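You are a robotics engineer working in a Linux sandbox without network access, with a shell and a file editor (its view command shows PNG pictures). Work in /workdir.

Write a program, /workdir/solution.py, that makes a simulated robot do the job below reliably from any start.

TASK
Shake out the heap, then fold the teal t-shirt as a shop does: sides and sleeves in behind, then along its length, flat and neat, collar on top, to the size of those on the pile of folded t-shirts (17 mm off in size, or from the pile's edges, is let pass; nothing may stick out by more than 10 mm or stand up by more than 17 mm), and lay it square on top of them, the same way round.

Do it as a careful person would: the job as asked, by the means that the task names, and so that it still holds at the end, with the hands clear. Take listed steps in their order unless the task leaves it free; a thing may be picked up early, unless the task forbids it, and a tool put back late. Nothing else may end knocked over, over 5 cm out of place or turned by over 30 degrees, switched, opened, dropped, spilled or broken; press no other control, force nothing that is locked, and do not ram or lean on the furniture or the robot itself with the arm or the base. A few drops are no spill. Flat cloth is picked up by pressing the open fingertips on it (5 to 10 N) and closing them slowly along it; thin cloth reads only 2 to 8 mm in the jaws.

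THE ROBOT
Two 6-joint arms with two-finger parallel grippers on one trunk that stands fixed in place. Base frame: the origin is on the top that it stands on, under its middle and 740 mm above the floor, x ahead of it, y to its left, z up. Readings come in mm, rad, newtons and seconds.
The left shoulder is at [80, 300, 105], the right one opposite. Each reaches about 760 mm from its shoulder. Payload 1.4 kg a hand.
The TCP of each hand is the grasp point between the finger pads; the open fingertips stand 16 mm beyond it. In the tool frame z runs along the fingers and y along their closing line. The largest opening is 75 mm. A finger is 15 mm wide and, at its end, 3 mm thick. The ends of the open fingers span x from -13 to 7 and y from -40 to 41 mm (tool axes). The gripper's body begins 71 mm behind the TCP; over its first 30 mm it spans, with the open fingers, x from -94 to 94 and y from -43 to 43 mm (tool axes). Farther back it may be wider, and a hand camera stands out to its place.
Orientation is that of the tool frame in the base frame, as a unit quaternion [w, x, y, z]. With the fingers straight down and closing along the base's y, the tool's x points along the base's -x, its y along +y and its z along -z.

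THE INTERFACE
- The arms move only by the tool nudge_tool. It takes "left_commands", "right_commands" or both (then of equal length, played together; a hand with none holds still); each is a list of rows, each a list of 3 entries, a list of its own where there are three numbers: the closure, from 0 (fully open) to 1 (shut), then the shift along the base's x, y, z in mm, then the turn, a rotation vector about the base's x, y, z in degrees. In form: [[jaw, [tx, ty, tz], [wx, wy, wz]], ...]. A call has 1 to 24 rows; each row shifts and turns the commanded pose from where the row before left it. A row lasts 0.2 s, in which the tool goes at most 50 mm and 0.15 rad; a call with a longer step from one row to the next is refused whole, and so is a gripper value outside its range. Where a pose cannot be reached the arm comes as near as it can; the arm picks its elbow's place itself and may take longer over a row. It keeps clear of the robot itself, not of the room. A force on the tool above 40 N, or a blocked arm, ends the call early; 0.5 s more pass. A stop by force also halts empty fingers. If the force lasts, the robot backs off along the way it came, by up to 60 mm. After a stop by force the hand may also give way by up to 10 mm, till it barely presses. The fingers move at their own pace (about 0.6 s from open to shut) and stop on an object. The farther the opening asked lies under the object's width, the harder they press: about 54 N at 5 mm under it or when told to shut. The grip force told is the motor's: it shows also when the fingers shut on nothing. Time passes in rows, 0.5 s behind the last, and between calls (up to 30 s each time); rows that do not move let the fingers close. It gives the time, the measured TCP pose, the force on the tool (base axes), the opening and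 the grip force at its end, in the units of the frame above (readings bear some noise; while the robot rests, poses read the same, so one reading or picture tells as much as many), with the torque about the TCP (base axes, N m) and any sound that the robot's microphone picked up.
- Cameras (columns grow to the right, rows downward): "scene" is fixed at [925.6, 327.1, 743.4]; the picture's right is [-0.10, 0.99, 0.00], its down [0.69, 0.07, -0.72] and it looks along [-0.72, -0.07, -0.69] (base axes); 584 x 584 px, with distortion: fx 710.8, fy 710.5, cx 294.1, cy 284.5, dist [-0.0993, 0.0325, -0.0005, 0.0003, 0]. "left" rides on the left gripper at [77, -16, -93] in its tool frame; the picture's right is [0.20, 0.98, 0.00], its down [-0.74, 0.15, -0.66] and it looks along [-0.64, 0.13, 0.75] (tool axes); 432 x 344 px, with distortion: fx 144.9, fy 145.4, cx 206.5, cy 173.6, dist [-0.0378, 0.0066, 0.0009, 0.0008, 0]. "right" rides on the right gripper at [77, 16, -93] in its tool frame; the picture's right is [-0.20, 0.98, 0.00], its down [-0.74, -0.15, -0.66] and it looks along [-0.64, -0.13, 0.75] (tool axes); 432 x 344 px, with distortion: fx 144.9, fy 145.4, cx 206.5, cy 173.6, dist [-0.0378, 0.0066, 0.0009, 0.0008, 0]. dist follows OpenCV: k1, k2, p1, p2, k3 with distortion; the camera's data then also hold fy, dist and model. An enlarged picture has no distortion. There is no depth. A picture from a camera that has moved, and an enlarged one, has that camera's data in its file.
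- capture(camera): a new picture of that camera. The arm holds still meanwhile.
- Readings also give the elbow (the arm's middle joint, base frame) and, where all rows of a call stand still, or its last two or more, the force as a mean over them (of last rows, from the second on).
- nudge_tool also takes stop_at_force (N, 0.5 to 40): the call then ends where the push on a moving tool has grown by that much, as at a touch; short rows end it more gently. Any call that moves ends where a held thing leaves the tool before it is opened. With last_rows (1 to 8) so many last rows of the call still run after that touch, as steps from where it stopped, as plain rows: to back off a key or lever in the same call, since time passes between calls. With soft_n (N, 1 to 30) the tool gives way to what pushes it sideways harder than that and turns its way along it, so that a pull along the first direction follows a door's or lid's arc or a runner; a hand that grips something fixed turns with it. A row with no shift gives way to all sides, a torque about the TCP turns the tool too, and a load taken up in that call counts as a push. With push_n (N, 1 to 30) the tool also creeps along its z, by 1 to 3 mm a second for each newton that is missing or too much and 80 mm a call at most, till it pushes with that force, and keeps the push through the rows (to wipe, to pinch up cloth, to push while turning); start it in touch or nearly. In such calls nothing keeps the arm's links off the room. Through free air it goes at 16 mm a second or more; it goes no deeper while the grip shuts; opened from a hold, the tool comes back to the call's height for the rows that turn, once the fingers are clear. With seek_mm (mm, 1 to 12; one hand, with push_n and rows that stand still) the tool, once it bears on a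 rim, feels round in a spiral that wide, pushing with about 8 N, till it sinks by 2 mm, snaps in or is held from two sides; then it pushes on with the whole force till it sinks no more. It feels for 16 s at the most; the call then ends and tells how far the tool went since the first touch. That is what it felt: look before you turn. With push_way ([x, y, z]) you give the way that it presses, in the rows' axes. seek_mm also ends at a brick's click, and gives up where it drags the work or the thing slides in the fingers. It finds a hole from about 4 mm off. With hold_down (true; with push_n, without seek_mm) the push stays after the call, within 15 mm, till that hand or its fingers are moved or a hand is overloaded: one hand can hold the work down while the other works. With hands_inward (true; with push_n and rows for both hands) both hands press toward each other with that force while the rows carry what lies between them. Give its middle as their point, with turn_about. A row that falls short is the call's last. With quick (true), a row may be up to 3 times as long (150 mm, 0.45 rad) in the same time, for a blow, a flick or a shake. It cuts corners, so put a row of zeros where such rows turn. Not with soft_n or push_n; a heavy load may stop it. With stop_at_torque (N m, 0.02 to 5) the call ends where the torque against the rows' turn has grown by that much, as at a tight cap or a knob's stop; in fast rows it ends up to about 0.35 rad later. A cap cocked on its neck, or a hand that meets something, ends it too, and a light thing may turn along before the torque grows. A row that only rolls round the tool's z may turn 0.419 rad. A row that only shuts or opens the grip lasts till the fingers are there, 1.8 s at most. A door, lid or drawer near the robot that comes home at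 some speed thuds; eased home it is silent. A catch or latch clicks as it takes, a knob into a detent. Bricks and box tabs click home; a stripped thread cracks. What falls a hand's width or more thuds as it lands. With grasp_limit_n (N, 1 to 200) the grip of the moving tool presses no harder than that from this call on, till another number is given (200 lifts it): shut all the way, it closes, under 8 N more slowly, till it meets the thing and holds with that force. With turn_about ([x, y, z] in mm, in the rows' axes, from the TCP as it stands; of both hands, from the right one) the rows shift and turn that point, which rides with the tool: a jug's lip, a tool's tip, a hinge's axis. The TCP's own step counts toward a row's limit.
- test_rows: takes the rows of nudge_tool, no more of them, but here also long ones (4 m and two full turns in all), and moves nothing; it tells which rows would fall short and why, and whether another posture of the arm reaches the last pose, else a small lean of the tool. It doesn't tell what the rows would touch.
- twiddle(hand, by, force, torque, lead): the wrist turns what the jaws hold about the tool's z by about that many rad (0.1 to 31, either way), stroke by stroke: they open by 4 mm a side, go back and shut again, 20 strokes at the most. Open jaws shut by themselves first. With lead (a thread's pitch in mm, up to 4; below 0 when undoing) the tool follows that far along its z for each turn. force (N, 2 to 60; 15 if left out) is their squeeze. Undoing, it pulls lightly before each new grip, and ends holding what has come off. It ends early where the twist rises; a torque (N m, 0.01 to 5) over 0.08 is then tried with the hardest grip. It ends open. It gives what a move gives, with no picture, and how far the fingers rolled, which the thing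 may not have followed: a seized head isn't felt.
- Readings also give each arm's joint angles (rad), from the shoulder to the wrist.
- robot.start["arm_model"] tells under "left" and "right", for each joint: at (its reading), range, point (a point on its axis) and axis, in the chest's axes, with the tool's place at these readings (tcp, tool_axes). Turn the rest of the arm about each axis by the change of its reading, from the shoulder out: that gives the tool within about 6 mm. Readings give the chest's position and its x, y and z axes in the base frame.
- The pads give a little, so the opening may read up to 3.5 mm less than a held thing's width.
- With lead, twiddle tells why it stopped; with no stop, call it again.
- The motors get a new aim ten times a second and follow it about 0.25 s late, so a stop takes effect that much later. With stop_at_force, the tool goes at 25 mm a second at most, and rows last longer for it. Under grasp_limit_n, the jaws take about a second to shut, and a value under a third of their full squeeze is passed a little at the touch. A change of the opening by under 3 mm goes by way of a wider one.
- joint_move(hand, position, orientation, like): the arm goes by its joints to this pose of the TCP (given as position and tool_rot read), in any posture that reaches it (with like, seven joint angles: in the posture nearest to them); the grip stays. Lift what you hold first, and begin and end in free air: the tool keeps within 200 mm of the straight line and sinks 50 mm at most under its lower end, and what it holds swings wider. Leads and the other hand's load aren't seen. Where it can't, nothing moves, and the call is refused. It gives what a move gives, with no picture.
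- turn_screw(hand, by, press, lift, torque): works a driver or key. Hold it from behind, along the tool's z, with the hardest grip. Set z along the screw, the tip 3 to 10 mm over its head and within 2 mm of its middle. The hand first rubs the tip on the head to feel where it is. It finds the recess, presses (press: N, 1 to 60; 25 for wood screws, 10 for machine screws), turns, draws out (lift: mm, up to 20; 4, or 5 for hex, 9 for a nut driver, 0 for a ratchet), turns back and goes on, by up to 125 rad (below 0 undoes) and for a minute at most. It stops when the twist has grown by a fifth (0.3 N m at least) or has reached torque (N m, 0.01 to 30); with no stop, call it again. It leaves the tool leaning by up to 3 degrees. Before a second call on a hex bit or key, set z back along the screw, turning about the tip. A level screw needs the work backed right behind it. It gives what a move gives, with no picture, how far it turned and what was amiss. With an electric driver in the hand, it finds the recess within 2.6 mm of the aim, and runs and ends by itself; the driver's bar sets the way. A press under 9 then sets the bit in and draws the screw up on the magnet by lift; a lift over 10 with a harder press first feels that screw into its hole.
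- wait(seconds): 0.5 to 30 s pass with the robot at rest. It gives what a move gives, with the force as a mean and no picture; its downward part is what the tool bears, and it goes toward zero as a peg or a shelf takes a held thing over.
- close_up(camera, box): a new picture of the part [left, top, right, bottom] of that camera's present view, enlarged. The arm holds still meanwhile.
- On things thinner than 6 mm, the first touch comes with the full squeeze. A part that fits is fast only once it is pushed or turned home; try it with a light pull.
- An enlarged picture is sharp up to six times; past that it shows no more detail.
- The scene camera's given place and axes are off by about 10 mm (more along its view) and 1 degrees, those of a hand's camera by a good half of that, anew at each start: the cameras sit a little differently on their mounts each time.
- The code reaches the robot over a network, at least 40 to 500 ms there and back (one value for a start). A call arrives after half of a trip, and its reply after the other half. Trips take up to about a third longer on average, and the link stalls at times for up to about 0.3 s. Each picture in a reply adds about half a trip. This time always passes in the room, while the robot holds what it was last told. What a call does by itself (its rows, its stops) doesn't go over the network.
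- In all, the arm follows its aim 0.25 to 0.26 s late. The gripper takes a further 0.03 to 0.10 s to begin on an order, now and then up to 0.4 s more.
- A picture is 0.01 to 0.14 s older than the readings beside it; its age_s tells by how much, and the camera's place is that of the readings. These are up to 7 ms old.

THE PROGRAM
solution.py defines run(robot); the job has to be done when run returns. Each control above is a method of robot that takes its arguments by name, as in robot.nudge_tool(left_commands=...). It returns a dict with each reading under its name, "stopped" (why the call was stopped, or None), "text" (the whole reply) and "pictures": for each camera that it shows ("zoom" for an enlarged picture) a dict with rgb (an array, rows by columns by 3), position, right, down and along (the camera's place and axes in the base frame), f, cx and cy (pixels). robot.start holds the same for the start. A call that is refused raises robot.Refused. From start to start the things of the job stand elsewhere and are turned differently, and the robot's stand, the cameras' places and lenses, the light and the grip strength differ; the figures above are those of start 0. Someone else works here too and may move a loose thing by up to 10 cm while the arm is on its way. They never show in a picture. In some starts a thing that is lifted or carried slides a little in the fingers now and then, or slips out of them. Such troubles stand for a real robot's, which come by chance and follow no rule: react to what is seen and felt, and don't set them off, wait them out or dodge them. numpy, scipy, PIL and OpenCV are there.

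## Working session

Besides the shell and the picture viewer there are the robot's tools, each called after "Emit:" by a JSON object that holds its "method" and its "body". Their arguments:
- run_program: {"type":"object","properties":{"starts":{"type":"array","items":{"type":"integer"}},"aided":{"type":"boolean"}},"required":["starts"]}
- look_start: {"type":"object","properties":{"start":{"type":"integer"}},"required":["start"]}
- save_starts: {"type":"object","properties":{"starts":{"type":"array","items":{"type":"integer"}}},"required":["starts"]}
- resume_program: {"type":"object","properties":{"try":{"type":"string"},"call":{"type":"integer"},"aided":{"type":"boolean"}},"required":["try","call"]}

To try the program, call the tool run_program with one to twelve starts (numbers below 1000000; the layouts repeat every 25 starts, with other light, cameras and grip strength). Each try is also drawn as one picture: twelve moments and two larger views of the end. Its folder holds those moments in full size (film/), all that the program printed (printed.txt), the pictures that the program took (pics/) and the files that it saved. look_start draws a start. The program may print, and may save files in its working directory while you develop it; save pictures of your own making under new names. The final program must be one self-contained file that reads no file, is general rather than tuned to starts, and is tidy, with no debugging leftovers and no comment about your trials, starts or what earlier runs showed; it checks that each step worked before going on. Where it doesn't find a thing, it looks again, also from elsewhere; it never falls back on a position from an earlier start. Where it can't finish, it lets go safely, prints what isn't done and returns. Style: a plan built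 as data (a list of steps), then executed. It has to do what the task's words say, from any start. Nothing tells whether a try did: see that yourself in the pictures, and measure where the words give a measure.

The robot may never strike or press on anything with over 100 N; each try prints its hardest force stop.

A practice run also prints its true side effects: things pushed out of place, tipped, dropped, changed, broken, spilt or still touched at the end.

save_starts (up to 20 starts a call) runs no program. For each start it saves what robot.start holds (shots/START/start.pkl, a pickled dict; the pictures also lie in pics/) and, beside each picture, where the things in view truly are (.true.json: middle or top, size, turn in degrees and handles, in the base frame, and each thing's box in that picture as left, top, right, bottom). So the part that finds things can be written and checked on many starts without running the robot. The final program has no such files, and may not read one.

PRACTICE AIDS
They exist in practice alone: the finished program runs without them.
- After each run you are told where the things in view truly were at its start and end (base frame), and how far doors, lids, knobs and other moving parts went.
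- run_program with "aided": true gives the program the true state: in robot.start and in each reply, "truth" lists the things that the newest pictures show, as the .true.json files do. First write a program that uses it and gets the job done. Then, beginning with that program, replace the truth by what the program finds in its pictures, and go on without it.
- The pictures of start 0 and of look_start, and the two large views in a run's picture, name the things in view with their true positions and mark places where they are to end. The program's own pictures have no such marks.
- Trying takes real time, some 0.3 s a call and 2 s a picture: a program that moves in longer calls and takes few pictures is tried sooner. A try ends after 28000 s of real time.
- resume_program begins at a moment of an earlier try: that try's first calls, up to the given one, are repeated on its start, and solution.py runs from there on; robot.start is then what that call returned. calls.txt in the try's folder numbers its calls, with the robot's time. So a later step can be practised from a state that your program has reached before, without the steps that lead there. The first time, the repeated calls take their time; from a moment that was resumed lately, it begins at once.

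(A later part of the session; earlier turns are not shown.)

```bash
cd /workdir/dev; ls; wc -l src/*.py hooks.py x_var.py; cat build.py; cat hooks.py; cat x_var.py
```

```text
__pycache__
arm.py
bot2.py
bot3.py
bot4.py
build.py
built.py
exp_final1.py
fitcol.py
geo.py
hooks.py
jerr.py
kin.py
lg.sh
m1.png
m2.png
manh.py
mock.py
mont.py
rect.py
see.py
src
src_048
srect.py
survey_search.py
t1.py
tops.py
two.sh
vw.py
x_aided.py
x_final.py
x_probe.py
x_probe2.py
x_var.py
  250 src/a_model.py
  175 src/b_arms.py
  221 src/c_eyes.py
  121 src/d_things.py
   64 src/e_shirt.py
  164 src/f_bench.py
  243 src/g_job.py
   42 src/h_run.py
   60 hooks.py
    9 x_var.py
 1349 total
# build.py [final] [extra files]: concatenates src/*.py into solution.py
import sys,glob
final='final' in sys.argv; extra=[a for a in sys.argv[1:] if a!='final']
parts=[open(f).read() for f in sorted(glob.glob('/workdir/dev/src/*.py'))]
if final: text='\n\n'.join(''.join(l for l in p.splitlines(True) if not l.rstrip().endswith('#dev')) for p in parts)
else: text='\n\n'.join([parts[0],open('/workdir/dev/hooks.py').read()]+parts[1:]+[open(f).read() for f in extra])
open('/workdir/solution.py','w').write(text); open('/workdir/dev/built.py','w').write(text)
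import time as _time, pickle as _pickle, os as _os, inspect as _inspect
np.set_printoptions(linewidth=220, suppress=True)
_T=[_time.time()]; _LOG=[]; _N=[0]
def trace(*a):
    with open('log.txt','a') as f: print(*a,file=f)
def _f(v): return ','.join(str(int(round(x))) for x in v)
def trace_move(arms,rows):
    r=arms.reply; who=[f.function for f in _inspect.stack(0)[3:5]]; now=_time.time()
    extra=[l for l in r['text'].split('\n') if l and not any(l.startswith(x) for x in('left_','right_','time_s','chest','left joints','right joints','hardest','stops so','stopped'))]
    msg=f"  {who[1]}.{who[0]} t={r['time_s']} r{now-_T[0]:.0f}"; _T[0]=now
    for h in rows[0]:
        p=fingertips(h,arms.measured(h)); msg+=f" | {h[0]} {_f(p)} e {_f(p-fingertips(h,rows[-1][h][0]+arms.offset[h]) if np.abs(rows[-1][h][0]+arms.offset[h]-arms.joints[h]).max()>.3 else p-arms.tip(h))} F {_f(r[h+'_force'])} op {r[h+'_opening']}"
    if len(rows[0])==2: msg+=f" gap {gaps(*[chain(h,arms.measured(h))[2] for h in HANDS]).min():.0f}"
    trace(msg,r['stopped'] or '',extra or '')
def describe(Q,hands=HANDS):
    out=[]
    for h in hands:
        R=chain(h,Q[h])[1]; y=ridge_of(R); out.append(f"{h[0]} yaw {y:.0f} tilt {math.degrees(math.atan2(R[:,2]@heading(y),-R[2,2])):.0f} lean {math.degrees(math.asin(R[2,1])):.0f}")
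    return out
def keep(name,**things):
    _N[0]+=1; _pickle.dump(things,open(f'k{_N[0]:03d}_{name}.pkl','wb'))
def truth_of(robot,camera='scene'):
    r=robot.capture(camera=camera); return next((t for t in r.get('truth') or [] if 'teal' in t['name']),None)
def scene_zoom(robot,points):
    import sys; sys.path.insert(0,'/workdir/dev'); from geo import project
    d=_pickle.load(open('/workdir/shots/%d/start.pkl'%int(_os.getcwd().split('start')[-1]),'rb'))['pictures']['scene']; uv=project(d,np.array(points,float)); H,W=d['rgb'].shape[:2]; lo=np.clip(uv.min(0),0,[W-60,H-60]); hi=np.clip(uv.max(0),lo+50,[W,H])
    r=robot.close_up(camera='scene',box=[int(v) for v in(*lo,*hi)]); t=next((t for t in r.get('truth') or [] if 'teal' in t['name']),None)
    if t: trace('    ',str([t['own_corners'],t['neck'],t['corners']]).replace('.0','').replace(' ',''),t['lies_open'],t['top_z'])
def record(bench,views,height):
    c=bench.cloth; t=truth_of(bench.arms.robot,views[0].hand) if AIDED[0] else None
    for v in views: v.__class__=View
    keep('cloth',views=[v.__dict__ for v in views],wood=bench.eyes.wood,height=height,truth=t,outline=c.outline,print=c.print,time=bench.arms.reply['time_s'])
    im=np.zeros(MAP.shape[:2]+(3,),np.float32); n=np.zeros(MAP.shape[:2])
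    for v in views:
        tone,seen=v.from_above(height); w=seen/(np.linalg.norm(MAP-v.position[:2],axis=-1)**2+200**2)**4*1e20; im+=np.exp(tone-bench.eyes.wood[v.hand]+np.log([150,112,86]))*w[...,None]; n+=w
    im=np.clip(im/(n[...,None]+1e-9)-8,0,255).astype(np.uint8); _TOP[:]=[im]
    for p in (t['own_corners']+[t['neck']] if t else []): cv2.circle(im,tuple(to_cells(p).astype(int).tolist()),2,(255,0,0),-1)
    save_top()
    trace(f'SEEN k{_N[0]:03d} area {c.area:.0f} mid {_f(c.middle)} print {None if c.print is None else _f(c.print)}',t and (str([t['own_corners'],t['neck']]).replace('.0','').replace(' ',''),t['lies_open'],t['top_z']) or '')
def save_top(): cv2.imwrite(f'top{_N[0]:03d}.png',np.ascontiguousarray(_TOP[0].transpose(1,0,2)[70:420,170:620,::-1]))
def mark(points,colour=(255,0,255),line=False):
    if not _TOP: return
    P=to_cells(np.array([np.asarray(p)[:2] for p in points])).round().astype(np.int32)
    if line: cv2.polylines(_TOP[0],[P],True,colour,1)
    else:
        for p in P: cv2.circle(_TOP[0],tuple(p.tolist()),4,colour,1)
    save_top()
_TOP=[]; AIDED=[True]
def glance(b):
    r=b.arms.robot.capture(camera='scene'); t=next((t for t in r.get('truth') or [] if 'teal' in t['name']),None)
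    keep('glance',pic=r['pictures']['scene'],tips={h:b.arms.tip(h) for h in HANDS},truth=t)
    if r['pictures']['scene'] is not None: cv2.imwrite(f'gl{_N[0]:03d}.jpg',r['pictures']['scene']['rgb'][...,::-1])
    if t: trace(f'     gl{_N[0]:03d}',str([t['own_corners'],t['neck']]).replace('.0','').replace(' ',''),t['lies_open'],t['top_z'])
    b.glanced=t; b.scene=r['pictures']['scene']
_T0=_time.time(); _START=int(_os.getcwd().split('start')[-1]) if 'start' in _os.getcwd() else 0; V={}; CAP=[45,58]
def out_of_time(taken,index):
    m=(_time.time()-_T0)/60; return m>CAP[1] or (index<3 and m>CAP[0]-8*(2-index)) or (5 in taken and index<3)
def final_look(job):
    scene_zoom(job.arms.robot,[job.pile.frame(i,j,z) for i in(-140,140) for j in(-130,130) for z in(0,90)])
    r=job.arms.robot.capture(camera='scene'); keep('truth',truth=r.get('truth'))
_S=[2,5,9,11,13,14,15,16,18,19,22,23]; _i=_S.index(_START) if _START in _S else _START
V.update(hem_grip=_i%2,collar=(4,-3,-10)[_i%3],hem=2,rise=(90,110)[_i//2%2],crease=0,half=(48,60)[_i//6%2])
_run=run
def run(robot):
    trace('VARIANT',V)
    try: _run(robot)
    except Exception:
        import traceback; trace('CRASH',traceback.format_exc())
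    trace('END min',round((_time.time()-_T0)/60))
```

```bash
cd /workdir/dev; cat src/a_model.py src/b_arms.py
```

```text
import collections
import itertools
import math

import cv2
import numpy as np
from scipy.ndimage import map_coordinates
from scipy.spatial.transform import Rotation

HANDS = ('left', 'right')
UP = np.array([0.0, 0.0, 1.0])


class Trouble(Exception):
    """A step went wrong. The hands let go, and the plan goes on from what the cameras show."""


def heading(angle):
    """Level unit vector at an angle in degrees."""
    return np.array([math.cos(math.radians(angle)), math.sin(math.radians(angle)), 0.0])


def bearing(v):
    return math.degrees(math.atan2(v[1], v[0]))


def wrap(angle, turn=360):
    return (angle + turn / 2) % turn - turn / 2


def level(point, z=0.0):
    return np.array([point[0], point[1], z], float)


def turned(axis, angle):
    return Rotation.from_rotvec(axis * angle, degrees=True).as_matrix()


class Frame:
    """A place and a direction on the table. Called with (ahead, left, up), it gives a point of the base frame."""

    def __init__(self, origin, angle):
        self.origin, self.angle = level(origin), angle
        self.ahead, self.left = heading(angle), heading(angle + 90)

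    def __call__(self, ahead, left=0.0, up=0.0):
        return self.origin + self.ahead * ahead + self.left * left + UP * up

    def place(self, points):
        return self.origin[:2] + np.asarray(points) @ np.array([self.ahead[:2], self.left[:2]])

    def local(self, points):
        return (np.asarray(points)[..., :2] - self.origin[:2]) @ np.array([self.ahead[:2], self.left[:2]]).T


# ------------------------------------------------------------------ the arms' geometry (mm, rad)

BASE = {'left': np.array([60.0, 300.0, 105.0]), 'right': np.array([60.0, -300.0, 105.0])}
MIRROR = {'left': -1, 'right': 1}
UPPER_ARM, ELBOW_OFFSET, FOREARM, WRIST = 264.0, 60.0, 245.0, 74.0
TCP = np.array([44.5, 0.0, 166.0])      # from the wrist's hub, in tool axes
TIP = np.array([-1.0, 0.0, 16.0])       # middle between the fingertips, from the TCP
LOW = np.array([-2.58, -0.75, 0.45, -1.536, -1.535, -2.059])
HIGH = np.array([2.58, 2.059, 3.054, 1.536, 1.535, 2.059])
HAND_BALLS = np.array(                  # x, y, z from the TCP and radius: body, camera and open fingers
    [[-45, 0, -150, 36], [-45, 0, -110, 36], [-72, 0, -84, 30], [-15, 0, -80, 28], [-25, 0, -42, 22], [0, 0, -5, 20],
     [15, 6, -112, 14], [48, 11, -108, 14], [80, 16, -103, 22]]
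    + [[x, side * y, z, radius] for side in (-1, 1)
       for x, y, z, radius in ([-68, 52, -76, 28], [-15, 54, -76, 28], [-25, 48, -42, 22], [-6, 40, -8, 15])], float)
RADII = np.r_[55, 52, 52, 58, 78, 30, 30, 30, 30, 40, 50, 42, 44, HAND_BALLS[:, 3]]
ABOVE_FINGERS = np.r_[[True] * 13, HAND_BALLS[:, 2] < -60]
BASE_RADIUS, POST_RADIUS = 62, 35       # of an arm's base and of the post at the origin
ROOM = 30                               # kept between the robot's parts


def attitude(yaw, tilt=0.0):
    """Tool axes for pinching up a ridge that runs along yaw, with the fingers tilted toward it."""
    return Rotation.from_euler('ZY', [yaw, -tilt], degrees=True).as_matrix() @ np.diag([-1.0, 1.0, -1.0])


def ridge_of(axes):
    return bearing(np.cross(axes[:, 1], UP))


def chain(hand, q):
    """TCP, tool axes and the centres of the balls that cover the arm, for joints of any leading shape."""
    a, b, c, d, e, f = np.moveaxis(np.asarray(q, float)[..., None], -2, 0)
    out = np.concatenate([np.cos(a), np.sin(a), 0 * a], -1)
    side = np.concatenate([-np.sin(a), np.cos(a), 0 * a], -1)

    def way(angle):
        return out * np.sin(angle) + UP * np.cos(angle)

    def between(start, end, shares):
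        return start[..., None, :] + (end - start)[..., None, :] * shares[:, None]

    shoulder = BASE[hand] + 20 * out
    elbow = shoulder + UPPER_ARM * way(b)
    bend = elbow + ELBOW_OFFSET * way(b + c - math.pi / 2)
    wrist = bend + FOREARM * way(b + c)
    x, z = way(b + c + d + math.pi / 2), way(b + c + d)
    hub = wrist + WRIST * z
    motors = np.stack([wrist + 12 * z, hub, hub - 62 * x], -2)
    y, z = side * np.cos(e) + z * np.sin(e), z * np.cos(e) - side * np.sin(e)
    x, y = x * np.cos(f) + y * np.sin(f), y * np.cos(f) - x * np.sin(f)
    axes = np.stack([x, y, z], -1)
    tcp = hub + axes @ TCP
    balls = [between(shoulder, elbow, np.arange(2, 6) / 5), between(bend, wrist, np.r_[0.08, 0.4:1:5j]), motors,
             tcp[..., None, :] + (HAND_BALLS[:, :3] * [1, MIRROR[hand], 1]) @ np.swapaxes(axes, -1, -2)]
    return tcp, axes, np.concatenate(balls, -2)


def fingertips(hand, q):
    tcp, axes, _ = chain(hand, q)
    return tcp + axes @ TIP


def gaps(first, second):
    """For each ball of one arm, the room to the other arm."""
    distance = np.linalg.norm(first[..., :, None, :] - second[..., None, :, :], axis=-1)
    return (distance - RADII[:, None] - RADII).min(-1)


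def own_gaps(hand, balls):
    """For each ball of the hand, the room to its own upper arm and base and to the post."""
    hand_balls = balls[..., 10:, :]
    upper_arm = (np.linalg.norm(hand_balls[..., None, :] - balls[..., None, :4, :], axis=-1) - RADII[:4]).min(-1)
    from_base = hand_balls - BASE[hand]
    base = np.hypot(np.linalg.norm(from_base[..., :2], axis=-1), np.maximum(0, from_base[..., 2])) - BASE_RADIUS
    post = np.linalg.norm(hand_balls[..., :2], axis=-1) - POST_RADIUS
    return np.minimum.reduce([upper_arm, base, post]) - RADII[10:]


def firmness(yaw, lean, tilt, swing):
    """Weights on turns about a ridge along yaw, about the closing line and about the vertical."""
    return np.array([lean * heading(yaw), tilt * heading(yaw + 90), swing * UP])


class Planner:
    """Finds postures ({hand: joints}) that keep the arms clear of each other, of the table and of the pile."""

    def __init__(self):
        self.pile = None

    def settle(self, joints, goals, inertia):
        """Joints that best meet the goals, from the given ones on, and the cost that is left.

        A goal is (fingertip point, tool axes, firmness). Hands without a goal stay and are kept clear of."""
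        moved = [hand for hand in HANDS if hand in goals]
        before = np.concatenate([joints[hand] for hand in moved])
        parked = {hand: chain(hand, joints[hand])[2] for hand in joints if hand not in goals}
        low, high = np.tile(LOW, len(moved)) + 0.12, np.tile(HIGH, len(moved)) - 0.12

        def misfit(x):
            parts, balls = [inertia * (x - before), 400 * (x - np.clip(x, low, high))], dict(parked)
            for i, hand in enumerate(moved):
                point, wanted, weights = goals[hand]
                tcp, axes, balls[hand] = chain(hand, x[:, 6 * i:6 * i + 6])
                turn = Rotation.from_matrix(axes @ wanted.T).as_rotvec()
                body, radii = balls[hand][:, ABOVE_FINGERS], RADII[ABOVE_FINGERS]
                parts += [2 * (tcp + axes @ TIP - point), turn @ weights.T,
                          np.maximum(0, ROOM - own_gaps(hand, balls[hand])),
                          0.5 * np.maximum(0, min(point[2], 45) + 15 + radii - body[..., 2])]
                if self.pile:
                    parts.append(np.maximum(0, 22 + radii - self.pile.distance(body)))
            if len(balls) == 2:
                parts.append(np.maximum(0, ROOM - gaps(balls['left'], balls['right'])))
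            return np.concatenate(parts, 1)

        x, unit = before.copy(), np.eye(len(before))
        for _ in range(40):
            errors = misfit(np.vstack([x, x + 1e-5 * unit]))
            slope = (errors[1:] - errors[0]).T / 1e-5
            steps = [-np.linalg.solve(slope.T @ slope + damping * unit, slope.T @ errors[0])
                     for damping in (1, 30, 1e3, 3e4, 1e6)]
            trials = x + np.array([step * 0.4 / max(np.abs(step).max(), 0.4) for step in steps] + [0 * x])
            costs = (misfit(trials) ** 2).sum(1)
            x = trials[costs.argmin()]
            if costs[-1] - costs.min() < 0.002 + 0.001 * costs.min():
                break
        return dict(joints, **{hand: x[6 * i:6 * i + 6] for i, hand in enumerate(moved)}), costs.min()

    def stance(self, joints, grips, swing):
        """Joints with level fingertips over each grip (point, ridge yaw, tilt), and their cost."""
        joints, goals = dict(joints), {}
        for hand, (point, yaw, tilt) in grips.items():
            toward = point - BASE[hand]
            far = np.clip((np.hypot(*toward[:2]) - 200) / 450, 0, 1)
            roll = math.radians(np.clip(wrap(bearing(toward) - yaw), -105, 105))
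            joints[hand] = np.array([math.radians(bearing(toward)), 1.2 * far, 2.2 - 1.5 * far, 0.9 - 0.4 * far, 0, roll])
            goals[hand] = (point, attitude(yaw, tilt), firmness(yaw, 200, 8, swing))
        joints = self.settle(joints, {hand: (point + 30 * UP, *rest) for hand, (point, *rest) in goals.items()}, 0.1)[0]
        joints, cost = self.settle(joints, goals, 0.1)
        return self.shifted(joints, {hand: goals[hand][0] for hand in goals}), cost

    def shifted(self, joints, points):
        """The same attitudes with the fingertips at other points, the closing lines level."""
        goals = {}
        for hand, point in points.items():
            axes = chain(hand, joints[hand])[1]
            yaw = ridge_of(axes)
            tilt = math.degrees(math.atan2(axes[:, 2] @ heading(yaw), -axes[2, 2]))
            goals[hand] = (point, attitude(yaw, tilt), firmness(yaw, 200, 30, 60))
        return self.settle(joints, goals, 1)[0]

    def route(self, joints, ways, step, leans=None, turn=0.0):
        """Joints that take the fingertips through the ways' points, in steps of that length, and their mean cost.

        Two hands turn with the line between them, one hand by `turn` degrees. At each point the fingers lean
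        by `leans` degrees to the left of that line (from the right hand to the left one), if they can."""
        hands = list(ways)
        points = {hand: np.array([fingertips(hand, joints[hand]), *ways[hand]]) for hand in hands}
        start = {hand: chain(hand, joints[hand])[1] for hand in hands}
        legs = np.max([np.linalg.norm(np.diff(points[hand], axis=0), axis=1) for hand in hands], 0)
        marks = np.r_[0, np.cumsum(legs + 1e-6)]
        stops = np.linspace(0, marks[-1], math.ceil(marks[-1] / step) + 1)
        track = {hand: np.stack([np.interp(stops, marks, column) for column in points[hand].T], 1) for hand in hands}
        if len(hands) == 2:
            across = track['left'] - track['right']
            line = np.degrees(np.unwrap(np.arctan2(across[:, 1], across[:, 0])))
        else:
            line = ridge_of(start[hands[0]]) + turn * stops / stops[-1]
        lean = {}
        for hand in hands:
            fingers = start[hand][:, 2]
            now = math.degrees(math.atan2(fingers @ heading(line[0] + 90), -fingers[2]))
            lean[hand] = np.interp(stops, marks, np.r_[now, leans or np.zeros(len(legs))]) - now
        stages, total = [], 0.0
        for i in range(1, len(stops)):
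            goals = {hand: (track[hand][i],
                            turned(heading(line[i]), lean[hand][i]) @ turned(UP, line[i] - line[0]) @ start[hand],
                            firmness(line[i], 8, 20, 20)) for hand in hands}
            joints, cost = self.settle(joints, goals, 4)
            stages.append({hand: joints[hand] for hand in hands})
            total += cost
        return stages, total / len(stages)

    def best_stance(self, joints, grips, ways, leans=None, swing=30):
        """Of the ways to stand over the grips (point, ridge yaw), the one that best suits what follows, and its cost."""
        options = {}
        for hand, (point, yaw) in grips.items():
            tried = [(self.stance({}, {hand: (point, yaw + flip, tilt)}, swing)[1], yaw + flip, tilt)
                     for flip in (0, 180) for tilt in (-15, 5, 30)]
            options[hand] = [(point, yaw, tilt) for cost, yaw, tilt in tried if cost < min(tried)[0] + 90]
        found = []
        for choice in itertools.product(*options.values()):
            posture, cost = self.stance(joints, dict(zip(grips, choice)), swing)
            if all(max(np.abs(posture[hand] - other[hand]).max() for hand in grips) > 0.15 for other, _ in found):
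                found.append((posture, cost + self.route(posture, ways, 90, leans)[1]))
        return min(found, key=lambda option: option[1])
# ------------------------------------------------------------------ moving the arms

STIFFNESS = np.array([80, 80, 80, 10, 10, 10.0])                 # N m per rad
FRICTION = np.array([0.006, 0.015, 0.017, 0.021, 0.010, 0.016])  # rad by which a joint trails its command
SAG = np.array([0, -0.002, 0.005, 0, 0, 0])
SHUT, HALF_OPEN, WIDE_OPEN = 1.0, 0.5, 0.0
EMPTY = 0.7                                                      # mm that shut fingers read with no cloth in them


def lookout(hand, yaw):
    """High, folded posture in which the hand's camera looks down on the table."""
    return np.array([yaw, -0.24, 1.12, 1.44, -0.2 * MIRROR[hand], 1.95 * MIRROR[hand]])


def pressing(hand, q, force):
    """What the soft joints must be told beyond q for the fingertips to press straight down with that force."""
    heights = fingertips(hand, np.vstack([q, q + 1e-5 * np.eye(6)]))[:, 2]
    return -force * (heights[1:] - heights[0]) / 1e-2 / STIFFNESS


class Arms:
    """Both arms, driven by their joints through the rows of nudge_tool."""

    def __init__(self, robot):
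        self.robot, self.reply, self.planner = robot, robot.start, Planner()
        self.offset = {hand: np.zeros(6) for hand in HANDS}      # true joints less read joints
        self.joints = {hand: self.measured(hand) for hand in HANDS}
        self.command = dict(self.joints)
        self.trend = {hand: np.zeros(6) for hand in HANDS}       # the way in which each joint last moved
        self.jaw = dict.fromkeys(HANDS, WIDE_OPEN)

    def measured(self, hand):
        a, sign = self.reply[hand + '_joint angles'], MIRROR[hand]
        return np.array([sign * a[0], a[1], a[3], a[4], sign * (a[5] - math.pi / 2), sign * a[6]]) + self.offset[hand]

    def tip(self, hand):
        return fingertips(hand, self.joints[hand])

    def opening(self, hand):
        return self.reply[hand + '_opening']

    def holds(self, hand):
        return self.jaw[hand] == SHUT and self.opening(hand) > EMPTY

    def anchor(self):
        """Make the commanded poses known, since rows only tell changes."""
        for hand in HANDS:
            q, sign = np.clip(self.command[hand], LOW + 0.03, HIGH - 0.03), MIRROR[hand]
            tcp, axes, _ = chain(hand, q)
            like = [sign * q[0], q[1], 0.0, q[2], q[3], sign * q[4] + math.pi / 2, sign * q[5]]
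            try:
                self.reply = self.robot.joint_move(
                    hand=hand, position=tcp.tolist(), like=[float(angle) for angle in like],
                    orientation=np.roll(Rotation.from_matrix(axes).as_quat(), 1).tolist())
                self.command[hand] = q
            except self.robot.Refused:
                continue

    def play(self, stages, jaw=None, force=0.0, quick=False):
        """Go through the stages ({hand: joints}). Jaw and downward force are one value, or one for each stage."""
        hands, rows = list(stages[0]), []
        was = {hand: self.measured(hand) for hand in hands}
        last = {hand: self.command[hand] for hand in hands}
        for stage, closure, push in zip(stages, np.broadcast_to(jaw, len(stages)), np.broadcast_to(force, len(stages))):
            aim = {}
            for hand, q in stage.items():
                if q is not self.joints[hand]:
                    self.trend[hand] = np.clip(self.trend[hand] + (q - was[hand]) / 0.006, -1, 1)
                self.joints[hand] = was[hand] = q
                self.jaw[hand] = self.jaw[hand] if closure is None else float(closure)
                aim[hand] = np.clip(q - self.offset[hand] + FRICTION * self.trend[hand] - SAG + pressing(hand, q, push),
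                                    LOW + 0.01, HIGH - 0.01)
            rows += self.split(last, aim, 3 if quick else 1)
            last = aim
        for first in range(0, len(rows), 24):
            self.send(rows[first:first + 24], quick)

    def split(self, last, aim, pace):
        """Rows ({hand: (joints, row)}) from one command to the next, none too long."""
        for count in itertools.count(1):
            steps, longest = {}, 0.0
            for hand in aim:
                q = np.linspace(last[hand], aim[hand], count + 1)
                tcp, axes, _ = chain(hand, q)
                shifts = np.diff(tcp, axis=0)
                turns = Rotation.from_matrix(axes[1:] @ np.swapaxes(axes[:-1], 1, 2)).as_rotvec()
                longest = max(longest, np.linalg.norm(shifts, axis=1).max() / 49, np.linalg.norm(turns, axis=1).max() / 0.147)
                steps[hand] = [(at, [self.jaw[hand], shift.tolist(), np.degrees(turn).tolist()])
                               for at, shift, turn in zip(q[1:], shifts, turns)]
            if longest <= pace:
                return [{hand: steps[hand][i] for hand in aim} for i in range(count)]

    def send(self, rows, quick):
        commands = {hand + '_commands': [row[hand][1] for row in rows] for hand in rows[0]}
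        try:
            self.reply = self.robot.nudge_tool(**commands, quick=quick)
        except self.robot.Refused as refusal:
            self.joints = {hand: self.measured(hand) for hand in HANDS}
            raise Trouble(f'a move was refused: {refusal}') from None
        self.command.update({hand: rows[-1][hand][0] for hand in rows[0]})
        trace_move(self, rows)  #dev
        if self.reply['stopped'] or any(words in self.reply['text'] for words in ('out of reach', 'commanded pose is now')):
            for hand in rows[0]:
                self.joints[hand] = self.measured(hand)
                self.command[hand] = self.joints[hand] - self.offset[hand]
            raise Trouble(self.reply['stopped'] or 'an arm fell short')

    def grip(self, hands, jaw):
        self.play([{hand: self.joints[hand] for hand in hands}], jaw)

    def carry(self, ways, step=20, leans=None, turn=0.0, quick=False):
        """Take the fingertips through the ways' points, `step` mm to a row."""
        self.play(self.planner.route(self.joints, ways, step, leans, turn)[0], quick=quick)

    def travel(self, goals, jaw=None):
        """Take empty hands to other postures: directly or folded up, at once or in turn, whichever is clear."""
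        def folded(q):
            return np.array([q[0], -0.2, 1.25, 1.35, 0.0, q[5]])

        options, count = {}, 15
        for hand in HANDS:
            start, end = self.joints[hand], goals.get(hand)
            vias = [[], [folded(end)], [folded(start)], [folded(start), folded(end)]] if hand in goals else [[]]
            options[hand] = []
            for via in vias:
                corners = np.array([start, *via, goals.get(hand, start)])
                marks = np.r_[0, np.cumsum(np.abs(np.diff(corners, axis=0)).max(1) + 1e-6)]
                path = np.stack([np.interp(np.linspace(0, marks[-1], count), marks, column) for column in corners.T], 1)
                balls = chain(hand, path)[2]
                clear = (balls[..., 2] - RADII).min(1)
                risk = max(0, min(clear[0], clear[-1], 130) - 5 - clear.min()) + max(0, 20 - own_gaps(hand, balls).min())
                options[hand].append((path, balls, marks[-1], 0.2 * risk))
        along, wait, done = np.arange(count), np.zeros(count, int), np.full(count, count - 1)
        timings = [(along, along), (np.r_[along, done], np.r_[wait, along]), (np.r_[wait, along], np.r_[along, done])]
        ranked = []
        for left, right, (i, j) in itertools.product(options['left'], options['right'], timings):
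            room = gaps(left[1][i], right[1][j]).min(1)
            length = max(left[2], right[2]) if len(i) == count else left[2] + right[2]
            ranked.append((length + left[3] + right[3] + 0.2 * max(0, min(40, room[0], room[-1]) - room.min()),
                           {'left': left[0][i], 'right': right[0][j]}))
        paths = min(ranked, key=lambda option: option[0])[1]
        self.play([{hand: paths[hand][i] for hand in goals} for i in range(1, len(paths['left']))], jaw)

    def press(self, points, force):
        """From just above, set the fingertips on the points and press, without pushing sideways."""
        joints, stages = self.joints, []
        for height in (20, 12, 6, 1, -2):
            joints = self.planner.shifted(joints, {hand: point + UP * (height + 7 * abs(chain(hand, joints[hand])[1][2, 0]))
                                                   for hand, point in points.items()})
            stages.append({hand: joints[hand] for hand in points})
        self.play(stages + stages[-1:] * 2, force=np.array([0, 0, 0, 0, 0.2, 0.6, 1]) * force)

    def shut(self, drifts, force, rows):
        """Close the pressing fingers slowly along the cloth, while each hand moves by its drift."""
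        hands = list(drifts)
        stages = [{hand: self.joints[hand] for hand in hands}] * rows
        if np.any(list(drifts.values())):
            end = self.planner.shifted(self.joints, {hand: self.tip(hand) + drifts[hand] for hand in hands})
            stages = [{hand: self.joints[hand] + share * (end[hand] - self.joints[hand]) for hand in hands}
                      for share in np.linspace(0, 1, rows + 1)[1:]]
        self.play(stages, np.linspace(self.jaw[hands[0]], SHUT, rows + 1)[1:], force * np.linspace(1.05, 0.8, rows))
        self.play(stages[-1:], SHUT, force * 0.8)

    def release(self, hands, wipes=None, jaw=HALF_OPEN):
        """Open, stroke the pinched ridge flat by the wipes, if any, and rise."""
        self.grip(hands, jaw)
        start = {hand: (self.tip(hand), chain(hand, self.joints[hand])[1]) for hand in hands}
        strokes = [(share, 0) for share in (0.25, 0.5, 0.75, 1)] if wipes else []
        joints, stages = self.joints, []
        for share, rise in strokes + [(1, 20), (1, 45), (1, 80)]:
            goals = {hand: (tip + UP * rise + (share * wipes[hand] if wipes else 0), axes, 8 * np.eye(3))
                     for hand, (tip, axes) in start.items()}
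            joints = self.planner.settle(joints, goals, 2)[0]
            stages.append({hand: joints[hand] for hand in hands})
        self.play(stages)
```

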